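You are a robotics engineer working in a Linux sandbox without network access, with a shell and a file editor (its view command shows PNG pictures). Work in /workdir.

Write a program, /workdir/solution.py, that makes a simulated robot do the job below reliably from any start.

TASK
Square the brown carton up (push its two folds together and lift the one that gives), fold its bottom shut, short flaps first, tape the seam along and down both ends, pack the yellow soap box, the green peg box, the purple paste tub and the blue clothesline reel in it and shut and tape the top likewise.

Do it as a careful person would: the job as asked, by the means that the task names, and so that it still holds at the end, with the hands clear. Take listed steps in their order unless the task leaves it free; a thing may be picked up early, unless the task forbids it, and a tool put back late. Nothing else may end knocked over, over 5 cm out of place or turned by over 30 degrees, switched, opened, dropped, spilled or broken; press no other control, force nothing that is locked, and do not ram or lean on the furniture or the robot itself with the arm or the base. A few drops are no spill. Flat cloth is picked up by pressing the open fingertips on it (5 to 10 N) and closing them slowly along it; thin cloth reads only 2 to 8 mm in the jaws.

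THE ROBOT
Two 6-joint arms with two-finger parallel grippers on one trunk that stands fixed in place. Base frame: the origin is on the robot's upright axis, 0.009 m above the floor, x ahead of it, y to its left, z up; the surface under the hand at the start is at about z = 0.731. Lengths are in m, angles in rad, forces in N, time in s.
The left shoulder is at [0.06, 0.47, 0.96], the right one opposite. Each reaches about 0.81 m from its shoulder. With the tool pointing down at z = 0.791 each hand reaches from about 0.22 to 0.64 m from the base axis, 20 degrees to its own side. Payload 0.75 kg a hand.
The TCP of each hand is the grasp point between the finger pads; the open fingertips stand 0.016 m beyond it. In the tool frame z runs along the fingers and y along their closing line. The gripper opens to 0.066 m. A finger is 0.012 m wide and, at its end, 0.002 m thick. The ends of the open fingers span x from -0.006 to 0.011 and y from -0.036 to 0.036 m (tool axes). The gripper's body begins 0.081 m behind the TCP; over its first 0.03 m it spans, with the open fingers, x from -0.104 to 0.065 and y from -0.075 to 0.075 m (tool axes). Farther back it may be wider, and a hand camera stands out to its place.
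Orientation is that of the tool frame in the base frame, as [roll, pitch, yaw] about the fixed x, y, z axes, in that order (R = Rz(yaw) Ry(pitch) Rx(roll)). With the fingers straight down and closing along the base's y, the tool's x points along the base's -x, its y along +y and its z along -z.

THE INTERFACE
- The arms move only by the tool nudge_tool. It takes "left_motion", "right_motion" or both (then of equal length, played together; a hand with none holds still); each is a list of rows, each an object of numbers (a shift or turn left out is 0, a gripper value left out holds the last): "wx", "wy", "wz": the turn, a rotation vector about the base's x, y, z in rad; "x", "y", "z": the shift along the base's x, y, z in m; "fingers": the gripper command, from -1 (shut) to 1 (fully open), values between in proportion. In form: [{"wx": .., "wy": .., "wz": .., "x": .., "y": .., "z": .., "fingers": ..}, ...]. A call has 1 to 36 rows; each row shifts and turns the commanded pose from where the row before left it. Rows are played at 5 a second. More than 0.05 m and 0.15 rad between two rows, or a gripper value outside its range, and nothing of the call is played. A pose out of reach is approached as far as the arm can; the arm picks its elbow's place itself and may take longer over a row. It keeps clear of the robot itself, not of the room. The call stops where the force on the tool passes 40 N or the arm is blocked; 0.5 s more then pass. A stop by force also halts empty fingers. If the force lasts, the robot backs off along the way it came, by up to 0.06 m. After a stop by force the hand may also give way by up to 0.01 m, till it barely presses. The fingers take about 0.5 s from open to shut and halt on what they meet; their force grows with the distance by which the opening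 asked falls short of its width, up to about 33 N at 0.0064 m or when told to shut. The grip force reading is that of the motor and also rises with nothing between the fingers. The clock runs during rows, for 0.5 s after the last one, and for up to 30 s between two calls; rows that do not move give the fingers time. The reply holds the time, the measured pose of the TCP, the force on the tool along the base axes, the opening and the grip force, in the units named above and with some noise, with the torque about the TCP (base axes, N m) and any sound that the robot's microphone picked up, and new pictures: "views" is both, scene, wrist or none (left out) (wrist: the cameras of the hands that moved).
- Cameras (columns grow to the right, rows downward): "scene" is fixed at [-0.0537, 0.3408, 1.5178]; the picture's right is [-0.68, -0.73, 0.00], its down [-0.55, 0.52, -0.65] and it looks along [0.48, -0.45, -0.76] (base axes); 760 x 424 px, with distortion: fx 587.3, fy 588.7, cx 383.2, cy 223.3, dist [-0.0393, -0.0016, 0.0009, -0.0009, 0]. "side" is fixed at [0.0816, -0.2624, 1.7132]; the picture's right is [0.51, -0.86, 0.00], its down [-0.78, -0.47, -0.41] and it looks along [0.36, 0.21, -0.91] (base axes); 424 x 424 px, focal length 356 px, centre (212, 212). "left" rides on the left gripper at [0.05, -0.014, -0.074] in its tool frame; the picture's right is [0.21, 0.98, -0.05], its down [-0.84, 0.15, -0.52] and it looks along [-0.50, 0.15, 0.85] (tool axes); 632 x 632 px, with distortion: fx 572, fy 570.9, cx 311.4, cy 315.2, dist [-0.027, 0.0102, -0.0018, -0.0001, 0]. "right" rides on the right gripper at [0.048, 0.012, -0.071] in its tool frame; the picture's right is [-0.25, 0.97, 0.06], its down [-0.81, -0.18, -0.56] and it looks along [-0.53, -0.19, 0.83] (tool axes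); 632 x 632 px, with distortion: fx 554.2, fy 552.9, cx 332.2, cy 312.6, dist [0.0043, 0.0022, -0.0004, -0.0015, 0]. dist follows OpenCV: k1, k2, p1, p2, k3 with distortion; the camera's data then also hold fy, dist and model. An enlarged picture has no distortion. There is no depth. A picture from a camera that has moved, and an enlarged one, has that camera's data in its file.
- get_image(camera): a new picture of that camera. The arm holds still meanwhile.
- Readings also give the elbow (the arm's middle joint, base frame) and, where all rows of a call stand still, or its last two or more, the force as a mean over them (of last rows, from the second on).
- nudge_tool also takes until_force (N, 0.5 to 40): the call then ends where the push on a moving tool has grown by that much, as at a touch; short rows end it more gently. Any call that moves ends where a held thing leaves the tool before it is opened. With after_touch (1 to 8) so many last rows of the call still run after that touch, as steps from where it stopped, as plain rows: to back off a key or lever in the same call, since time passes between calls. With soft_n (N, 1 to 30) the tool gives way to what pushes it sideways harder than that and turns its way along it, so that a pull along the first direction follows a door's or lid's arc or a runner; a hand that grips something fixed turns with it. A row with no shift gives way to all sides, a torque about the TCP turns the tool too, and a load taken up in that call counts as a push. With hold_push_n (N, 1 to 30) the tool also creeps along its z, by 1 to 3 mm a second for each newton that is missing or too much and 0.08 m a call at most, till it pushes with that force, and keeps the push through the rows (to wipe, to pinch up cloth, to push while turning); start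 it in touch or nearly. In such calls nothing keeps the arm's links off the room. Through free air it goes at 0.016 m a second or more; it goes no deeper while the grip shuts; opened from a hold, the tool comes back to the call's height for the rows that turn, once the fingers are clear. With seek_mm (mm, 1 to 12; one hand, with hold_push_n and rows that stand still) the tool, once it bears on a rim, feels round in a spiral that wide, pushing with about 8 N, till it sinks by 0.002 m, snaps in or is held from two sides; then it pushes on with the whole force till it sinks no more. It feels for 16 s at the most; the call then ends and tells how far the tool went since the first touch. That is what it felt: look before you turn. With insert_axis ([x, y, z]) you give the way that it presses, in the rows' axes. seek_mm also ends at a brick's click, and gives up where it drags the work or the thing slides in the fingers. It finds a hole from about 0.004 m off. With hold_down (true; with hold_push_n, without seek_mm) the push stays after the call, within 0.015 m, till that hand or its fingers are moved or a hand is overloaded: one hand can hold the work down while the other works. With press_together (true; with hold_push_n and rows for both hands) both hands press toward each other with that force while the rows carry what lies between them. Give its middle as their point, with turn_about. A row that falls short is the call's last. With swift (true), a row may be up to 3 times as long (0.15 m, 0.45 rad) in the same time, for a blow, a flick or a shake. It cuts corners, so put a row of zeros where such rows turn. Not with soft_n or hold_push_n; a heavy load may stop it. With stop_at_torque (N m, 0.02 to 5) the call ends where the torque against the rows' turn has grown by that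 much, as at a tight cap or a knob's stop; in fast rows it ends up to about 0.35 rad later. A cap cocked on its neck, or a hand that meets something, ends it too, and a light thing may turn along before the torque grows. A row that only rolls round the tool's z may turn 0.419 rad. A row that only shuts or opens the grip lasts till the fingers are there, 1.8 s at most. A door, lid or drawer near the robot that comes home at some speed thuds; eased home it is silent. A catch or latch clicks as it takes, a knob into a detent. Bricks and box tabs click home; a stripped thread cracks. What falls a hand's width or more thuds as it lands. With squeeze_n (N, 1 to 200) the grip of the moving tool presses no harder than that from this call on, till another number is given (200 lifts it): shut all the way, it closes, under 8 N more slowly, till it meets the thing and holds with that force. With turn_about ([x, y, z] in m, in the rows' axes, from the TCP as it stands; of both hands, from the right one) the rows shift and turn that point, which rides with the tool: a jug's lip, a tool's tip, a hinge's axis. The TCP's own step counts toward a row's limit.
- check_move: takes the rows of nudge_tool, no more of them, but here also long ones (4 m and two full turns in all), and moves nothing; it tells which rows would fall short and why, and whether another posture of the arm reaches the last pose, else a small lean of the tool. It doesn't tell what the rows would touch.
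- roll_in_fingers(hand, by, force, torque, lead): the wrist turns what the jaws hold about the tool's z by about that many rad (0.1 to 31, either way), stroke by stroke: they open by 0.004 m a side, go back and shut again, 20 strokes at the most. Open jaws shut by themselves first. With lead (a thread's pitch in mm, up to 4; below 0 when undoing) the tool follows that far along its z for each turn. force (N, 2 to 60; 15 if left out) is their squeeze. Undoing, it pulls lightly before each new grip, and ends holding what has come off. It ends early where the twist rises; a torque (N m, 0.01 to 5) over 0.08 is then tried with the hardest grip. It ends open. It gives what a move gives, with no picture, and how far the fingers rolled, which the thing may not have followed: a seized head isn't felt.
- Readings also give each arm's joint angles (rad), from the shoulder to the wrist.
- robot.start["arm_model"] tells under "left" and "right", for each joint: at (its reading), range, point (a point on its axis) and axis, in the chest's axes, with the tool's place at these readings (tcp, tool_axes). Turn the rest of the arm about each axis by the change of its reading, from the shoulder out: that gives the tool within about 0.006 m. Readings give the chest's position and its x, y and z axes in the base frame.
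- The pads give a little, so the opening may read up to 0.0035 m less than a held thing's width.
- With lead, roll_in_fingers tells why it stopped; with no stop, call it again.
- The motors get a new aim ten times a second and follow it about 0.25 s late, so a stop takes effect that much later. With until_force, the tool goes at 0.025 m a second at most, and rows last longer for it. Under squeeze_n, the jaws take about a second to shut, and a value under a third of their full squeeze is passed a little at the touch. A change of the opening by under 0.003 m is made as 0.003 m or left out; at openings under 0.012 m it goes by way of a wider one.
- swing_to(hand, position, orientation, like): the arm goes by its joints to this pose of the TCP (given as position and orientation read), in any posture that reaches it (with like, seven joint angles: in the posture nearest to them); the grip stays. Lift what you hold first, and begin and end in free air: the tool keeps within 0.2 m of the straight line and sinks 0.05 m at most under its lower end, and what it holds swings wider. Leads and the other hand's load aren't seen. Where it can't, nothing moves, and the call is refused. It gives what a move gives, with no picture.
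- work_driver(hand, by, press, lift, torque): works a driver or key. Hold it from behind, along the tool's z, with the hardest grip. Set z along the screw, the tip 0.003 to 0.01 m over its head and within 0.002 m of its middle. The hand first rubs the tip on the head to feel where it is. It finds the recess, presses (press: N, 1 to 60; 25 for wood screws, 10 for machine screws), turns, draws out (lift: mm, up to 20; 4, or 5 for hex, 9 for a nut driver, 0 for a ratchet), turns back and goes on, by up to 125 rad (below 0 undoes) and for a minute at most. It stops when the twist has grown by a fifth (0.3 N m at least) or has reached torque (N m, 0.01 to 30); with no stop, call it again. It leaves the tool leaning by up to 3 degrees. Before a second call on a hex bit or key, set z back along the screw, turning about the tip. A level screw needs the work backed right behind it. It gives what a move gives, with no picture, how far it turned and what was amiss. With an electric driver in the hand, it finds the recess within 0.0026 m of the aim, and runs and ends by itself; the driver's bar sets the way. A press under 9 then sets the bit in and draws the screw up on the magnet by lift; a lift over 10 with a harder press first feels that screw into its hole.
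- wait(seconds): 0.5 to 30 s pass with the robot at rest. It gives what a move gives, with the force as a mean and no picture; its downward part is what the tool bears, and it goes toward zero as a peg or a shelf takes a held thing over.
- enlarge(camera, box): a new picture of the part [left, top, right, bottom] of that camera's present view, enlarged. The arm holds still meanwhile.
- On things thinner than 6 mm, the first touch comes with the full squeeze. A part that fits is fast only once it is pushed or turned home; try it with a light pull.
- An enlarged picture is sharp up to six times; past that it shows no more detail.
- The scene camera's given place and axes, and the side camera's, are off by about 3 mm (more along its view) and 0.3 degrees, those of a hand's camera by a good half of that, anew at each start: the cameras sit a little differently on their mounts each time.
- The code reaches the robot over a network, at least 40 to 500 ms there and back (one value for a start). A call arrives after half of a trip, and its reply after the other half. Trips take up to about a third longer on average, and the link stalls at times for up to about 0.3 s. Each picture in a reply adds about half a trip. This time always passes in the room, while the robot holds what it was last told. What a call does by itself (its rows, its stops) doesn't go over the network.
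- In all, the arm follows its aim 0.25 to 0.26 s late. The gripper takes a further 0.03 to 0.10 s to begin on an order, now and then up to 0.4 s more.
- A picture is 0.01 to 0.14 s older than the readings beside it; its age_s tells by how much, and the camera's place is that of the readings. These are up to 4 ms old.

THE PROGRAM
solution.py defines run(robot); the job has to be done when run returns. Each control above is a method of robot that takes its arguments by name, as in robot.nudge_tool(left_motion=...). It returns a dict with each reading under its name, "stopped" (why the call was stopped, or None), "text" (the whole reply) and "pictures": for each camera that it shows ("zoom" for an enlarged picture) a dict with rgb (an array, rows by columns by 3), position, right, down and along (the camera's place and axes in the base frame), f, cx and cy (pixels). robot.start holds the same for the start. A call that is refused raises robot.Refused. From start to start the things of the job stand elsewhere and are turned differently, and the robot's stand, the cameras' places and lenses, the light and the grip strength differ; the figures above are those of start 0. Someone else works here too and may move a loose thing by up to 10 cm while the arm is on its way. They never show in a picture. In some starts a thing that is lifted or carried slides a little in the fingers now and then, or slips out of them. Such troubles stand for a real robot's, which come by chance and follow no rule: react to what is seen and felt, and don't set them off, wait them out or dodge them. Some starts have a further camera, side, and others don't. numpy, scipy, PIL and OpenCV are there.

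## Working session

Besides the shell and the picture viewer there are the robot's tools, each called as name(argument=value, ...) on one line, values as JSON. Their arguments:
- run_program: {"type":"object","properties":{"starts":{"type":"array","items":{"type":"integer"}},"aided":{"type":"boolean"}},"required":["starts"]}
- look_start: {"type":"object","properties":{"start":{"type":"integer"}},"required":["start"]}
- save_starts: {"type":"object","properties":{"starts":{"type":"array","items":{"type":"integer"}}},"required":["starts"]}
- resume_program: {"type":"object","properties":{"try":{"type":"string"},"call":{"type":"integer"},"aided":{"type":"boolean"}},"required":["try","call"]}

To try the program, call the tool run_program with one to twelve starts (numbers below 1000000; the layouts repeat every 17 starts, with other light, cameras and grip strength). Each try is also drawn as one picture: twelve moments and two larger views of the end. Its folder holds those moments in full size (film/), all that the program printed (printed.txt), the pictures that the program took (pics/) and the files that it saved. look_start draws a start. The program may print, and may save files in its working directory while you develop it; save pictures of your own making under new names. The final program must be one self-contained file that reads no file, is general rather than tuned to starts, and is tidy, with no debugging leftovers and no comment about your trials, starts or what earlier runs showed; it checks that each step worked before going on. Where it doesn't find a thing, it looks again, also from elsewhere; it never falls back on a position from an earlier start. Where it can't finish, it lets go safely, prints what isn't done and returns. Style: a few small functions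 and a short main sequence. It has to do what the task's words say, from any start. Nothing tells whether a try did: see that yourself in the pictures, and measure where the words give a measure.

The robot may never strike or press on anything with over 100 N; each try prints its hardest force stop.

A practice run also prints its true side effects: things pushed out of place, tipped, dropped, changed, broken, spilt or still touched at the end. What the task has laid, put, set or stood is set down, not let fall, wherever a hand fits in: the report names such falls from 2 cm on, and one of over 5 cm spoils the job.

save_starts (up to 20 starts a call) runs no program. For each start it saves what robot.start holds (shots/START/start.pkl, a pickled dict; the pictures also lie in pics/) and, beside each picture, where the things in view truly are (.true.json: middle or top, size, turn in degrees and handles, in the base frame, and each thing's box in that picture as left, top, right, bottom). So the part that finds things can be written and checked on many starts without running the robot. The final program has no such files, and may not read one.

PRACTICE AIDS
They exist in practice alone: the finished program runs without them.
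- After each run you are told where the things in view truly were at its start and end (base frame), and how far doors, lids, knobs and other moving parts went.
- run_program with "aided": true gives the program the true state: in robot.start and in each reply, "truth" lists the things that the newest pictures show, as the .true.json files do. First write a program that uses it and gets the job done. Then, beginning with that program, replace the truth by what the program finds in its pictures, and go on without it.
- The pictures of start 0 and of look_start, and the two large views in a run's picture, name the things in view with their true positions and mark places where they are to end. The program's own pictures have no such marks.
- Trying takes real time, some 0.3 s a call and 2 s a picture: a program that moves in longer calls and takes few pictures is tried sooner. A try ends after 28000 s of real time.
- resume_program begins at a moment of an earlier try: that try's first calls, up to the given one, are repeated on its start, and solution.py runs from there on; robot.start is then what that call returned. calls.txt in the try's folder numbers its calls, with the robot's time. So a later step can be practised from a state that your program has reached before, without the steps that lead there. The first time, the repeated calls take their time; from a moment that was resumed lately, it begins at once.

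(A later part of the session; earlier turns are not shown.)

```bash
cd /workdir && cat dev/vision.py
```

```text
from core import *

# ---------------------------------------------------------------- seeing

COLOURS = dict(grey=(0, 0), table=(-.25, -.15), brown=(.22, -.36), orange=(.5, -.8), red=(1., .05),
               yellow=(.17, -1.), green=(-.65, -.38), blue=(-.4, .5), purple=(.33, .55))
SHELF_EDGE = vec(.178, 0, .835)
FACETS = 20
CHROMAS = np.float32(list(COLOURS.values()))


def twist(values):
    """A small change of pose: a shift and a rotation vector."""
    return pose(values[:3], Rotation.from_rotvec(values[3:6]).as_matrix())


def colour_distances(chroma):
    return np.stack([np.hypot(chroma[..., 0] - red, chroma[..., 1] - blue) for red, blue in CHROMAS])


def sample(image, uv):
    """The image's values at the pixel positions uv; 0 outside it."""
    return ndimage.map_coordinates(image, [uv[..., 1], uv[..., 0]], order=1)


def covers(balls, eye, rays):
    """Which rays from the eye pass through one of the balls, or close by."""
    centres, radii = balls[0][0] - eye, balls[1]
    far = norm(centres, axis=1)
    sines = (radii + np.minimum(.08 * far, .03)) / far
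    return (unit(rays) @ unit(centres[sines < .9]).T > np.sqrt(1 - sines[sines < .9] ** 2)).any(-1)


def screened(eye, points, blocks):
    """Which points lie behind one of the blocks, as seen from the eye."""
    hit = np.zeros(points.shape[:-1], bool)
    for T, half in blocks:
        half = np.r_[half[:3 - len(half)], half]
        start, way = (eye - T[:3, 3]) @ T[:3, :3], (points - eye) @ T[:3, :3] + 1e-9
        enter, leave = np.sort([(-half - start) / way, (half - start) / way], 0)
        hit |= enter.max(-1, initial=0) < leave.min(-1, initial=.99)
    return hit


class View:
    """A picture, freed of distortion and colour cast, as the logarithms of red and of blue over green."""

    def __init__(self, camera, picture):
        self.camera = camera
        self.T = pose(picture['position'], np.transpose([picture[axis] for axis in ('right', 'down', 'along')]))
        self.focal, self.centre = vec(picture['f'], picture.get('fy', picture['f'])), vec(picture['cx'], picture['cy']) - .5
        lens = np.vstack([np.c_[np.diag(self.focal), self.centre], Z])
        self.rgb = cv2.undistort(np.asarray(picture['rgb']), lens, vec(*picture.get('dist', [0] * 5)))
        light = np.log(cv2.GaussianBlur(self.rgb.astype(np.float32), (0, 0), 1) + 4)
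        self.chroma = light[..., ::2] - light[..., 1:2]
        for _ in range(4):
            some = self.chroma[::6, ::6]
            nearest = colour_distances(some).argmin(0)
            casts = [np.median(some[nearest == i], 0) - CHROMAS[i] for i in range(3) if np.mean(nearest == i) > .02]
            self.chroma -= np.mean(casts or [0], 0).astype(np.float32)
        self.hidden, self.blocks = np.zeros(light.shape[:2], bool), {}

    def project(self, points, T=None):
        T = self.T if T is None else T
        local = (points - T[:3, 3]) @ T[:3, :3]
        return local[..., :2] / np.maximum(local[..., 2:], .005) * self.focal + self.centre

    def hide(self, arms):
        """Marks where the arms' balls and the robot's shelf lie in the picture."""
        rows, columns = np.mgrid[4:self.hidden.shape[0]:8, 4:self.hidden.shape[1]:8]
        rays = np.dstack([(np.dstack([columns, rows]) - self.centre) / self.focal, np.ones(rows.shape)]) @ self.T[:3, :3].T
        x, _, z = self.T[:3, 3] - SHELF_EDGE - .008
        covered = [rays @ (-z, 0, x) > 0] + [covers(balls, self.T[:3, 3], rays) for balls in arms]
        self.hidden = cv2.resize(np.uint8(np.any(covered[int(x > 0):], 0)), self.hidden.shape[::-1]) > 0

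    def hulls(self, solids):
        """The area that the convex solids cover, and the corners that bound each, counted through all solids."""
        mask, hulls, first = np.zeros(self.hidden.shape, np.uint8), [], 0
        for solid in solids:
            depth = (solid - self.T[:3, 3]) @ self.T[:3, 2] - .015
            cuts = [(a * db - b * da) / (db - da) for (a, da), (b, db) in
                    product(zip(solid[depth > 0], depth[depth > 0]), zip(solid[depth <= 0], depth[depth <= 0]))]
            if depth.max() > 0:
                uv = self.project(np.vstack([solid[depth > 0], *cuts])).astype(np.float32)
                hull = cv2.convexHull(uv, returnPoints=False)[:, 0]
                cv2.fillConvexPoly(mask, np.int32(uv[hull] * 8), 1, shift=3)
                hulls += [] if cuts else [first + hull]
            first += len(solid)
        return mask, hulls

    def evidence(self, colours, rivals=()):
        """For each pixel: 1 if it has one of the colours, -1 if not, 0 on the robot and on rivals of like colour."""
        distances = colour_distances(self.chroma)
        wanted = np.isin(list(COLOURS), colours.split())
        evidence = np.clip((distances[~wanted].min(0) - distances[wanted].min(0)) / .1, -1, 1)
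        evidence[self.hidden & (distances.argmin(0) == 0)] = 0
        evidence[(cv2.dilate(self.hulls(rivals)[0], np.ones((7, 7))) > 0) & (evidence > 0)] = 0
        return evidence


class Outline:
    """Points along the outline of convex solids in a view, with their outward normals."""

    def __init__(self, view, solids, screens=(), spacing=7):
        mask, hulls = view.hulls(solids)
        corners = view.project(np.concatenate(solids))
        ends = np.concatenate([np.c_[hull, np.roll(hull, -1)] for hull in hulls] + [np.zeros((0, 2), int)])
        along = corners[ends[:, 1]] - corners[ends[:, 0]]
        lengths = np.r_[0, np.cumsum(norm(along, axis=1))]
        at = np.interp(np.arange(1, lengths[-1], spacing), lengths, np.arange(len(lengths)))
        self.ends, self.share = ends[at.astype(int)], at[:, None] % 1
        normals = unit(along[at.astype(int)] @ [[0, -1], [1, 0]])
        uv = view.project(self.points(solids))
        keep = sample(1. - mask, uv + 3 * normals) * sample(1. - mask, uv + 7 * normals) > .9
        keep &= ~screened(view.T[:3, 3], self.points(solids), screens)
        self.ends, self.share, self.uv, self.normals = self.ends[keep], self.share[keep], uv[keep], normals[keep]
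        self.scale = view.focal[0] / ((self.points(solids) - view.T[:3, 3]) @ view.T[:3, 2])
        self.slack = np.hypot(.001 * self.scale, .003 * view.focal[0])

    def points(self, solids):
        corners = np.concatenate(solids)
        return corners[self.ends[:, 0]] * (1 - self.share) + corners[self.ends[:, 1]] * self.share

    def match(self, evidence, reach):
        """Finds, up to `reach` metres across the outline, where the evidence drops."""
        pixels = np.clip(reach * self.scale, 2 * self.slack + 1, 90)[:, None]
        steps = np.arange(-int(pixels.max(initial=0)) - 5, int(pixels.max(initial=0)) + 6)
        across = sample(evidence, self.uv[:, None] + steps[:, None] * self.normals[:, None])
        smooth = ndimage.uniform_filter1d(across, 3)
        drop = np.minimum(smooth[:, 2:-8], -smooth[:, 8:-2]) - .2 * np.abs(across[:, 5:-5])
        drop = np.where(np.abs(steps[5:-5]) <= pixels, drop - .3 * np.abs(steps[5:-5]) / pixels, -1)
        best = np.arange(len(drop)), drop.argmax(1) + 5
        self.found = drop.max(1) > .25
        self.shift = steps[best[1]] + 2.5 * ndimage.uniform_filter1d(across, 5)[best]
        middle = len(steps) // 2
        self.wrong = ~self.found & ((smooth[:, middle - 4] < -.5) | (smooth[:, middle + 4] > .5))

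    def misses(self, uv):
        return (((uv - self.uv) * self.normals).sum(1) - self.shift)[self.found]


class Thing:
    """A thing's pose, the numbers of its form, and its shape: for each set of colours, convex solids."""

    def __init__(self, name, shape, T, form=(), rivals=()):
        self.name, self.shape, self.T, self.form, self.rivals = name, shape, T, vec(*form), rivals
        self.hand = self.grip = self.home = None

    def layers(self, change=None):
        T, form = (self.T, self.form) if change is None else self.changed(change)
        return {colours: [place(T, solid) for solid in solids] for colours, solids in self.shape(*form).items()}

    def changed(self, change):
        """The pose and form after a change, whose axes are those of the hand that holds the thing, else the base's."""
        frame = self.T @ self.grip if self.hand else pose(self.T[:3, 3])
        return frame @ twist(change) @ inv(frame) @ self.T, self.form + change[6:6 + len(self.form)]

    def solids(self):
        return sum(self.layers().values(), [])

    def corners(self):
        return np.concatenate(self.solids())

    def blocks(self, whole=True):
        """One block round the whole thing, or one round each of its solids."""
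        solids = list(self.shape(*self.form).values())[-1]
        for solid in [np.vstack(solids)] if whole else solids:
            T, half = block(self.T, solid.min(0), solid.max(0))
            yield T, half[1:] if len(solid) == 2 * FACETS else half

    def outline(self, view, solids):
        """The outline of solids of this thing, as far as neither other things nor its own parts hide it."""
        screens = [screen for name, blocks in view.blocks.items() if name != self.name for screen in blocks]
        return Outline(view, solids, screens + [(self.T @ T, half) for T, half in SCREENS.get(self.name, ())])

    def clues(self, views):
        rivals = [solid for rival in self.rivals for solid in rival.solids()]
        clues = [(view, colours, view.evidence(colours, rivals)) for view in views for colours in self.layers()]
        for view, _, evidence in clues if self.name in GOODS else ():
            lettering = int(.005 * view.focal[0] / norm(self.T[:3, 3] - view.T[:3, 3])) * 2 + 1
            evidence[:] = cv2.morphologyEx(evidence, cv2.MORPH_CLOSE, np.ones((lettering, lettering)))
        return clues

    def search(self, views, radius, turns, margin=.012):
        """Shifts and turns the thing on the table to where its outline best parts its colours from the others."""
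        steps = np.arange(-radius, radius + 1e-6, margin)
        shifts = np.array([(x, y, 0) for x in steps for y in steps])
        clues, options = self.clues(views), []
        for turn in np.radians(turns):
            layers, score = self.layers(np.r_[0, 0, 0, 0, 0, turn, 0 * self.form]), -.1 * norm(shifts, axis=1)
            for view, colours, evidence in clues:
                line = Outline(view, layers[colours], spacing=4)
                few = slice(None, None, len(line.uv) // 50 + 1)
                points = shifts[:, None] + line.points(layers[colours])[few]
                out = margin * line.normals[few] @ view.T[:3, :2].T
                inner, outer = (sample(evidence, view.project(points + s * out)) for s in (-1, 1))
                score = score + (2 * inner - outer).sum(1) / max(len(out), 25)
            options.append((score.max(), *shifts[score.argmax()], 0, 0, turn))
        self.T = self.changed(np.r_[max(options)[1:], 0 * self.form])[0]

    def fit(self, views, spread, reach=.02, cameras=None):
        """Fits the outline to the views; gives the share of it that is confirmed.

        `spread` tells how uncertain the shift, the turn and each number of the form are. Any further entries belong to
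        the function `cameras`, which puts the views where such numbers say.
        """
        own = 6 + len(self.form)
        spread = np.r_[spread, np.zeros(max(0, own - len(spread)))]
        scales, clues = np.diag(spread)[spread > 0], self.clues(views)
        x = np.zeros(len(scales))

        def arrange(x):
            if cameras:
                cameras((x @ scales)[own:])
            return self.layers(x @ scales)

        def residuals(x):
            layers = arrange(x)
            return np.concatenate([line.misses(view.project(line.points(layers[colours])))
                                   for line, (view, colours, _) in zip(lines, clues)])

        for span in np.r_[np.geomspace(reach, .004, 6), .003, .003]:
            layers = arrange(x)
            lines = [self.outline(view, layers[colours]) for view, colours, _ in clues]
            for line, clue in zip(lines, clues):
                line.slack[:] = 1 if cameras and not self.hand else line.slack
                line.match(clue[2], span)
            misses, step = residuals(x), 0 * x
            slopes = np.transpose([(residuals(x + d) - misses) / 1e-4 for d in 1e-4 * np.eye(len(x))])
            slack, scale = np.hstack([(line.slack[line.found], line.scale[line.found]) for line in lines])
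            for tolerance in np.outer((3, 2, 1, 1, 1), np.maximum(span * scale / 4, slack)):
                weighted = slopes.T / (4 * slack * (1 + ((misses + slopes @ step) / tolerance) ** 2)) ** 2
                step = -np.linalg.solve(weighted @ slopes + np.eye(len(x)), weighted @ misses + x)
            x = x + step
        arrange(x)
        self.T, self.form = self.changed(x @ scales)
        found, wrong = (sum(getattr(line, kind).sum() for line in lines) for kind in ('found', 'wrong'))
        return found / (found + wrong + 5)


# ---------------------------------------------------------------- the things' shapes

def cuboid(low, high):
    return np.array(list(product(*zip(low, high))), float)


def cylinder(x, y, radius, low, high):
    angles = np.arange(FACETS) * 2 * np.pi / FACETS
    return np.array([(x + radius * np.cos(a), y + radius * np.sin(a), z) for a in angles for z in (low, high)])


def carton_shape(shear, *flaps):
    """The origin is amid the upper opening, y runs along the seam. The flaps' angles go far, left, near, right."""
    solids = []
    for i, angle in enumerate(flaps[:4]):
        short = i % 2
        middle = rot(Z, 90 * i + shear * (1 - short)) @ vec((.085, .12)[short], 0, -.0505)
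        wall = pose(middle, rot(Z, 90 * i + shear * short)) @ pose(.002 * X)
        half, high = ((.12, .0505), (.085, .0465))[short]
        solids.append(place(wall, cuboid((-.002, -half - .001, -high), (.002, half + .001, high))))
        flap = cuboid((-.002, .003 - half, 0), (.002, half - .003, .086))
        solids.append(place(wall @ pose(high * Z, rot(Y, -angle)), flap))
        solids.append(place(wall @ pose(-high * Z, rot(Y, 180 + flaps[4])), flap))
    return {'brown orange': solids}


def gun_shape():
    """The origin is amid the handle, x runs toward the roller, and z is up as the gun lies."""
    handle = np.vstack([cuboid((-x, -y, -z), (.069, y, z)) for x, y, z in (.056, .008, .011) + .004 * np.eye(3)])
    strip = np.array([(x, y, z) for x, y in ((.172, .052), (.224, -.04)) for z in (-.024, .024)])
    tape = [cylinder(.125, .025, .0545, -.024, .024), strip, cylinder(*ROLLER[:2], .0125, -.024, .024)]
    return {'red': [handle, *(cylinder(.125, .025, .0365, z, z + .001) for z in (-.025, .024))], 'red orange yellow': [handle] + tape}


def board_shape(length, width):
    return {'brown orange yellow green blue purple': [cuboid((-length / 2, -width / 2, 0), (length / 2, width / 2, .012))]}


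def leaflet_shape():
    return {'grey brown orange': [np.array([(x, y, z) for x, z in ((0, 0), (.145, .265), (.193, 0)) for y in (-.21, .21)])]}


def box_shape(colour, length, width, height):
    return {colour: [cuboid((-length / 2, -width / 2, 0), (length / 2, width / 2, height))]}


def round_shape(colour, width, height):
    return {colour: [cylinder(0, 0, width / 2, 0, height)]}


GOODS = {'soap box': (partial(box_shape, 'yellow'), (.09, .05, .034)),
         'peg box': (partial(box_shape, 'green'), (.1, .052, .038)),
         'clothesline reel': (partial(round_shape, 'blue'), (.054, .037)),
         'paste tub': (partial(round_shape, 'purple'), (.05, .038))}
SCREENS = {'gun': [block(pose(), low, high) for low, high in (((.068, -.04, -.03), (.16, .025, -.026)),
                                                              ((.16, -.048, -.03), (.25, -.005, -.026)),
                                                              ((.088, -.012, -.022), (.162, .062, .022)))]}
ROLLER = vec(.2345, -.0335, 0)
ON_TABLE = (.02, .02, .001, 0, 0, .1)
IN_HAND = (.003, .002, .003, .06, .15, .08)
SURE = .5


class Bench(Motion):
    """The robot with its cameras and with what it knows of the things on the table."""

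    def __init__(self, robot):
        super().__init__(robot)
        self.first = {camera: View(camera, picture) for camera, picture in robot.start['pictures'].items()}
        self.fixed = [camera for camera in self.first if camera not in HANDS]
        self.mounts = {hand: inv(self.reading(hand)) @ self.first[hand].T for hand in HANDS}
        self.errors = {camera: np.zeros(6) for camera in self.first}
        self.things, self.walls, self.table, self.edge = {}, [], None, None
        for view in self.first.values():
            self.register(view)

    def register(self, view):
        view.given = self.joints(view.camera) - self.arms[view.camera].offset if view.camera in HANDS else view.T
        self.locate(view)
        view.hide([arm.balls(self.joints(hand), self.width(hand)) for hand, arm in self.arms.items()])
        view.blocks = self.screens()
        return view

    def screens(self):
        """The blocks of each thing that may hide another."""
        return {name: list(thing.blocks(False)) for name, thing in self.things.items() if name not in ('board', 'leaflet')}

    def locate(self, view):
        """Puts a view's camera where it truly was, as far as the robot's errors are known."""
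        error = twist(self.errors[view.camera])
        if view.camera in HANDS:
            arm = self.arms[view.camera]
            view.T = arm.tool(view.given + arm.offset) @ self.mounts[view.camera] @ error
        else:
            view.T = pose(view.given[:3, 3]) @ error @ pose(R=view.given[:3, :3])

    def view(self, camera, thing=None):
        """A new picture; that of a fixed camera is enlarged round the thing."""
        if thing and camera in self.fixed:
            uv = self.first[camera].project(thing.corners())
            box = np.clip([uv.min(0) - 20, uv.max(0) + 20], 0, self.first[camera].hidden.shape[::-1]).astype(int)
            if np.ptp(box, axis=0).min() > 30:
                picture = self.call('enlarge', camera=camera, box=box.ravel().tolist())['pictures']['zoom']
                return self.register(View(camera, picture))
        return self.register(View(camera, self.call('get_image', camera=camera)['pictures'][camera]))

    def views(self, thing, enlarged=True):
        """New pictures from the fixed cameras and from the hands' cameras that face the thing."""
        for held in filter(lambda t: t.hand, self.things.values()):
            held.T = self.measured(held.hand) @ inv(held.grip)
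        hands = [hand for hand in HANDS
                 if np.mean(unit(place(inv(self.measured(hand) @ self.mounts[hand]), thing.corners()))[:, 2] > .85) > .2]
        return [self.view(camera, enlarged and thing) for camera in self.fixed + hands]

    def room(self, *but):
        """The obstacles: the table, the wall, the robot's shelf and all things but the named and the held ones."""
        blocks = [block(np.eye(4), (0, -1.2, .5), (1.5, 1.2, self.table)), block(pose(SHELF_EDGE), (-.5, -.6, -.06), (0, .6, 0))]
        for name, thing in self.things.items():
            if name == 'leaflet':
                blocks.append(block(thing.T @ pose(R=rot(Y, 28.7)), (0, -.21, 0), (.03, .21, .3)))
            elif name not in but and not thing.hand:
                blocks += thing.blocks(name != 'gun')
        return blocks + self.walls

    def map_table(self, views):
        """Finds the table's edge from its colour and from the things on it; its right end touches a wall."""
        grid = np.insert(np.dstack(np.mgrid[.1:1.1:.01, -1.2:.6:.01]), 2, self.table, 2)
        bare = sum(sample(view.evidence('table'), view.project(grid)) for view in views) > 0
        points = [grid[ndimage.binary_opening(bare, iterations=3)]] + [thing.corners() for thing in self.things.values()]
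        self.edge = cv2.convexHull(np.float32(np.vstack(points)[:, :2]))
        corners, ahead = cv2.approxPolyDP(self.edge, .015, True)[:, 0], self.things['leaflet'].T[:2, 0]
        start, (x, y) = max(zip(corners, np.roll(corners, -1, 0) - corners), key=lambda side: side[1] @ ahead - .8 * norm(side[1]))
        self.walls = [block(pose((*start, 0), turn_about(Z, np.arctan2(y, x))), (-.6, -.3, 0), (1, 0, 2))]

    def crowding(self, thing, enough):
        """The cost of a thing's standing over the table's edge or near to something else."""
        corners = thing.corners()
        points = np.vstack([corners, (corners + np.roll(corners, 2, 0)) / 2])
        inside = min(cv2.pointPolygonTest(self.edge, corner[:2], True) for corner in corners)
        return 300 * (max(0, -inside) + max(0, enough - block_distance(points, self.room(thing.name)[1:]).min()))

    def best_place(self, thing, places, costs):
        """Of (cost, pose) pairs, the pose of the thing at which the sum of what `costs` yields is least."""
        now, best = thing.T, (np.inf, None)
        for total, thing.T in sorted(places, key=lambda p: p[0]):
            terms = costs(thing.T)
            while total < best[0] and (term := next(terms, None)) is not None:
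                total += term
            best = min(best, (total, thing.T), key=lambda b: b[0])
        if best[1] is not None: thing.T = best[1]; print('   place', thing.name[:6], (thing.T[:2, 3] * 1e3).round(), round(np.degrees(np.arctan2(thing.T[1, 0], thing.T[0, 0]))), round(best[0], 1), np.round(list(costs(thing.T)), 1))  # dev
        thing.T = now
        if best[1] is None:
            raise Failed(f'there is no place for the {thing.name}')
        return best[1]

    def rate(self, hand, candidates, opening, but=('carton',), enough=.01):
        """The cost of the best of the strokes."""
        return self.choose(hand, candidates, self.room(*but), opening, None, enough)[0]

    def go(self, hand, candidates, opening=None, but=('carton',), enough=.01, other=None):
        """Takes a hand to the start of the best stroke, which may touch the things named in `but`; gives the stroke."""
        _, stroke, path = self.choose(hand, candidates, self.room(*but), opening, other, enough)
        if path is None:
            raise Failed(f'the {hand} hand cannot reach its work')
        if opening not in (None, self.arms[hand].opening):
            self.grip({hand: opening})
        self.travel(hand, path[0], self.room())
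        return stroke

    def onward(self, hand, candidates):
        """The best of the strokes on the carton that the hand can go straight on to."""
        stroke = self.choose(hand, candidates, self.room('carton'), enough=.01, from_here=True)[1]
        if stroke is None:
            raise Failed(f'the {hand} hand cannot reach its work')
        return stroke

    def approach(self, hand, thing, strokes, opening):
        """Goes to the start of one of the strokes() on a thing, and again if the thing is then seen elsewhere."""
        for _ in range(4):
            stroke, before = self.go(hand, strokes(), opening, (thing.name,), .003), thing.T
            try:
                if self.look(thing) < .01:
                    return list(thing.T @ inv(before) @ stroke)
            except Failed:
                self.find(hand, thing, .14, range(-45, 46, 9))
        raise Failed(f'the {thing.name} does not stay in its place')

    def watch(self, hand, thing, turn=0, roll=0, down=50, distance=.4):
        """Takes a hand to where its camera sees the thing and where it hides little of it from the fixed cameras."""
        arm, corners, candidates = self.arms[hand], thing.corners(), []
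        x, y, _ = corners.mean(0) - arm.shoulder
        screens = [screen for name, blocks in self.screens().items() if name != thing.name for screen in blocks]
        for more_turn, more_down, nearer in product((0, -20, 20, -40, 40), (0, -15, 15, -30), (0, .08, -.08)):
            R = aim(np.degrees(np.arctan2(y, x)) + turn + more_turn, down + more_down, roll + 90)
            T = pose(corners.mean(0), R) @ pose((nearer - distance) * Z, rot(X, -2)) @ inv(self.mounts[hand])
            q = arm.postures(T)[0]
            if not np.isnan(q).any():
                eyes = [self.first[camera].T[:3, 3] for camera in self.fixed]
                hidden = np.mean([covers(arm.balls(q), eye, corners - eye) for eye in eyes])
                hidden += screened(place(T, self.mounts[hand][:3, 3]), corners, screens).mean()
                candidates.append((abs(more_turn) / 40 + abs(more_down) / 40 + abs(nearer) * 5 + 4 * hidden, [T]))
        self.go(hand, candidates, .066, (), .04, self.other(hand))

    def calibrate(self, views):
        """Finds the joints' offsets and the cameras' true places from views of the flat carton."""
        def cameras(values):
            values = values.reshape(-1, 6)
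            self.errors = dict(zip(self.errors, values[2:]))
            for arm, offset in zip(self.arms.values(), values):
                arm.q, arm.offset = arm.q + offset - arm.offset, offset
            for view in [*views, *self.first.values()]:
                self.locate(view)

        spread = [(.01, .01, .006, 0, 0, .03) + (0,) * 6] + 2 * [(.01, .01, .01, .025, .025, .025)]
        spread += [np.repeat((.0017, .003) if camera in HANDS else (.004, .005), 3) for camera in self.errors]
        return self.things['carton'].fit(views, np.concatenate(spread), .06, cameras)

    def discover(self, thing, views, radius, turns, forms=()):
        """Searches the views for a thing on the table; gives the share of its outline that is confirmed."""
        thing.search(views, radius, turns, np.clip(np.ptp(thing.corners(), axis=0).max() / 25, .008, .015))
        self.things[thing.name] = thing
        return thing.fit(views, ON_TABLE + forms)

    def find(self, hand, thing, radius, turns, forms=()):
        """Looks for a thing from one place after another."""
        centre, form = thing.T, thing.form
        for turn, down in ((0, 65), (40, 50), (-40, 50)):
            thing.T, thing.form = centre, form
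            self.watch(hand, thing, turn, down=down)
            if self.discover(thing, self.views(thing, False), radius, turns, forms) > SURE:
                return
        raise Failed(f'the {thing.name} is not to be seen')

    def look(self, thing, forms=(), spread=ON_TABLE):
        """Sees anew where a thing is, also if it has been moved; gives how far it is from where it was expected."""
        before = thing.T, thing.form
        expected = thing.corners()
        if thing.fit(self.views(thing), spread + forms, .03) < SURE:
            thing.T, thing.form = before
            if self.discover(thing, self.views(thing, False), .12, range(-30, 31, 10), forms) < SURE:
                thing.T, thing.form = before
                raise Failed(f'the {thing.name} is not as expected')
        return norm(thing.corners() - expected, axis=1).mean()

    def carry(self, hand, thing, mass, mass_at=NONE):
        """Makes the thing that a hand has shut on that hand's load."""
        thing.hand, thing.grip = hand, inv(thing.T) @ self.measured(hand)
        self.arms[hand].mass, self.arms[hand].mass_at = mass, place(inv(thing.grip), mass_at)

    def check_grip(self, thing, push_at=NONE, guesses=()):
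        """Sees how a thing lies in the fingers; gives the tool's pose in its frame, less the arm's present error."""
        def cameras(error):
            for view in views:
                self.locate(view)
                view.T = pose(-error * (view.camera != arm.name)) @ view.T
            errors.append(error)

        def fitted(grip):
            thing.T, thing.grip = tool @ inv(grip), grip
            return thing.fit(views, np.r_[IN_HAND, 0 * thing.form, .005, .005, .005], .03, cameras), thing.T, errors[-1]

        arm, errors = self.arms[thing.hand], []
        if self.width(thing.hand) < .012:
            raise Failed(f'the {thing.name} is not in the hand')
        views, tool = self.views(thing), self.measured(thing.hand)
        _, thing.T, error = max(map(fitted, (thing.grip, *guesses)), key=lambda seen: seen[0])
        thing.grip, corners = inv(thing.T) @ tool, thing.corners()
        arm.load = np.insert(place(inv(tool), corners[::len(corners) // 50 * 2 + 1]), 3, .003, 1)
        arm.push_at, thing.T = place(inv(thing.grip), push_at), pose(error) @ thing.T
        return inv(thing.T) @ tool

    def release(self, thing, opening, height):
        """Lets go of a thing, which comes to stand at the given height."""
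        arm = self.arms[thing.hand]
        thing.T, thing.hand = level(arm.tool() @ inv(thing.grip), height), None
        arm.load, arm.mass, arm.push, arm.push_at = np.zeros((0, 4)), 0., NONE, .016 * Z
        self.grip({arm.name: min(opening, .066)}, squeeze_n=200)
```

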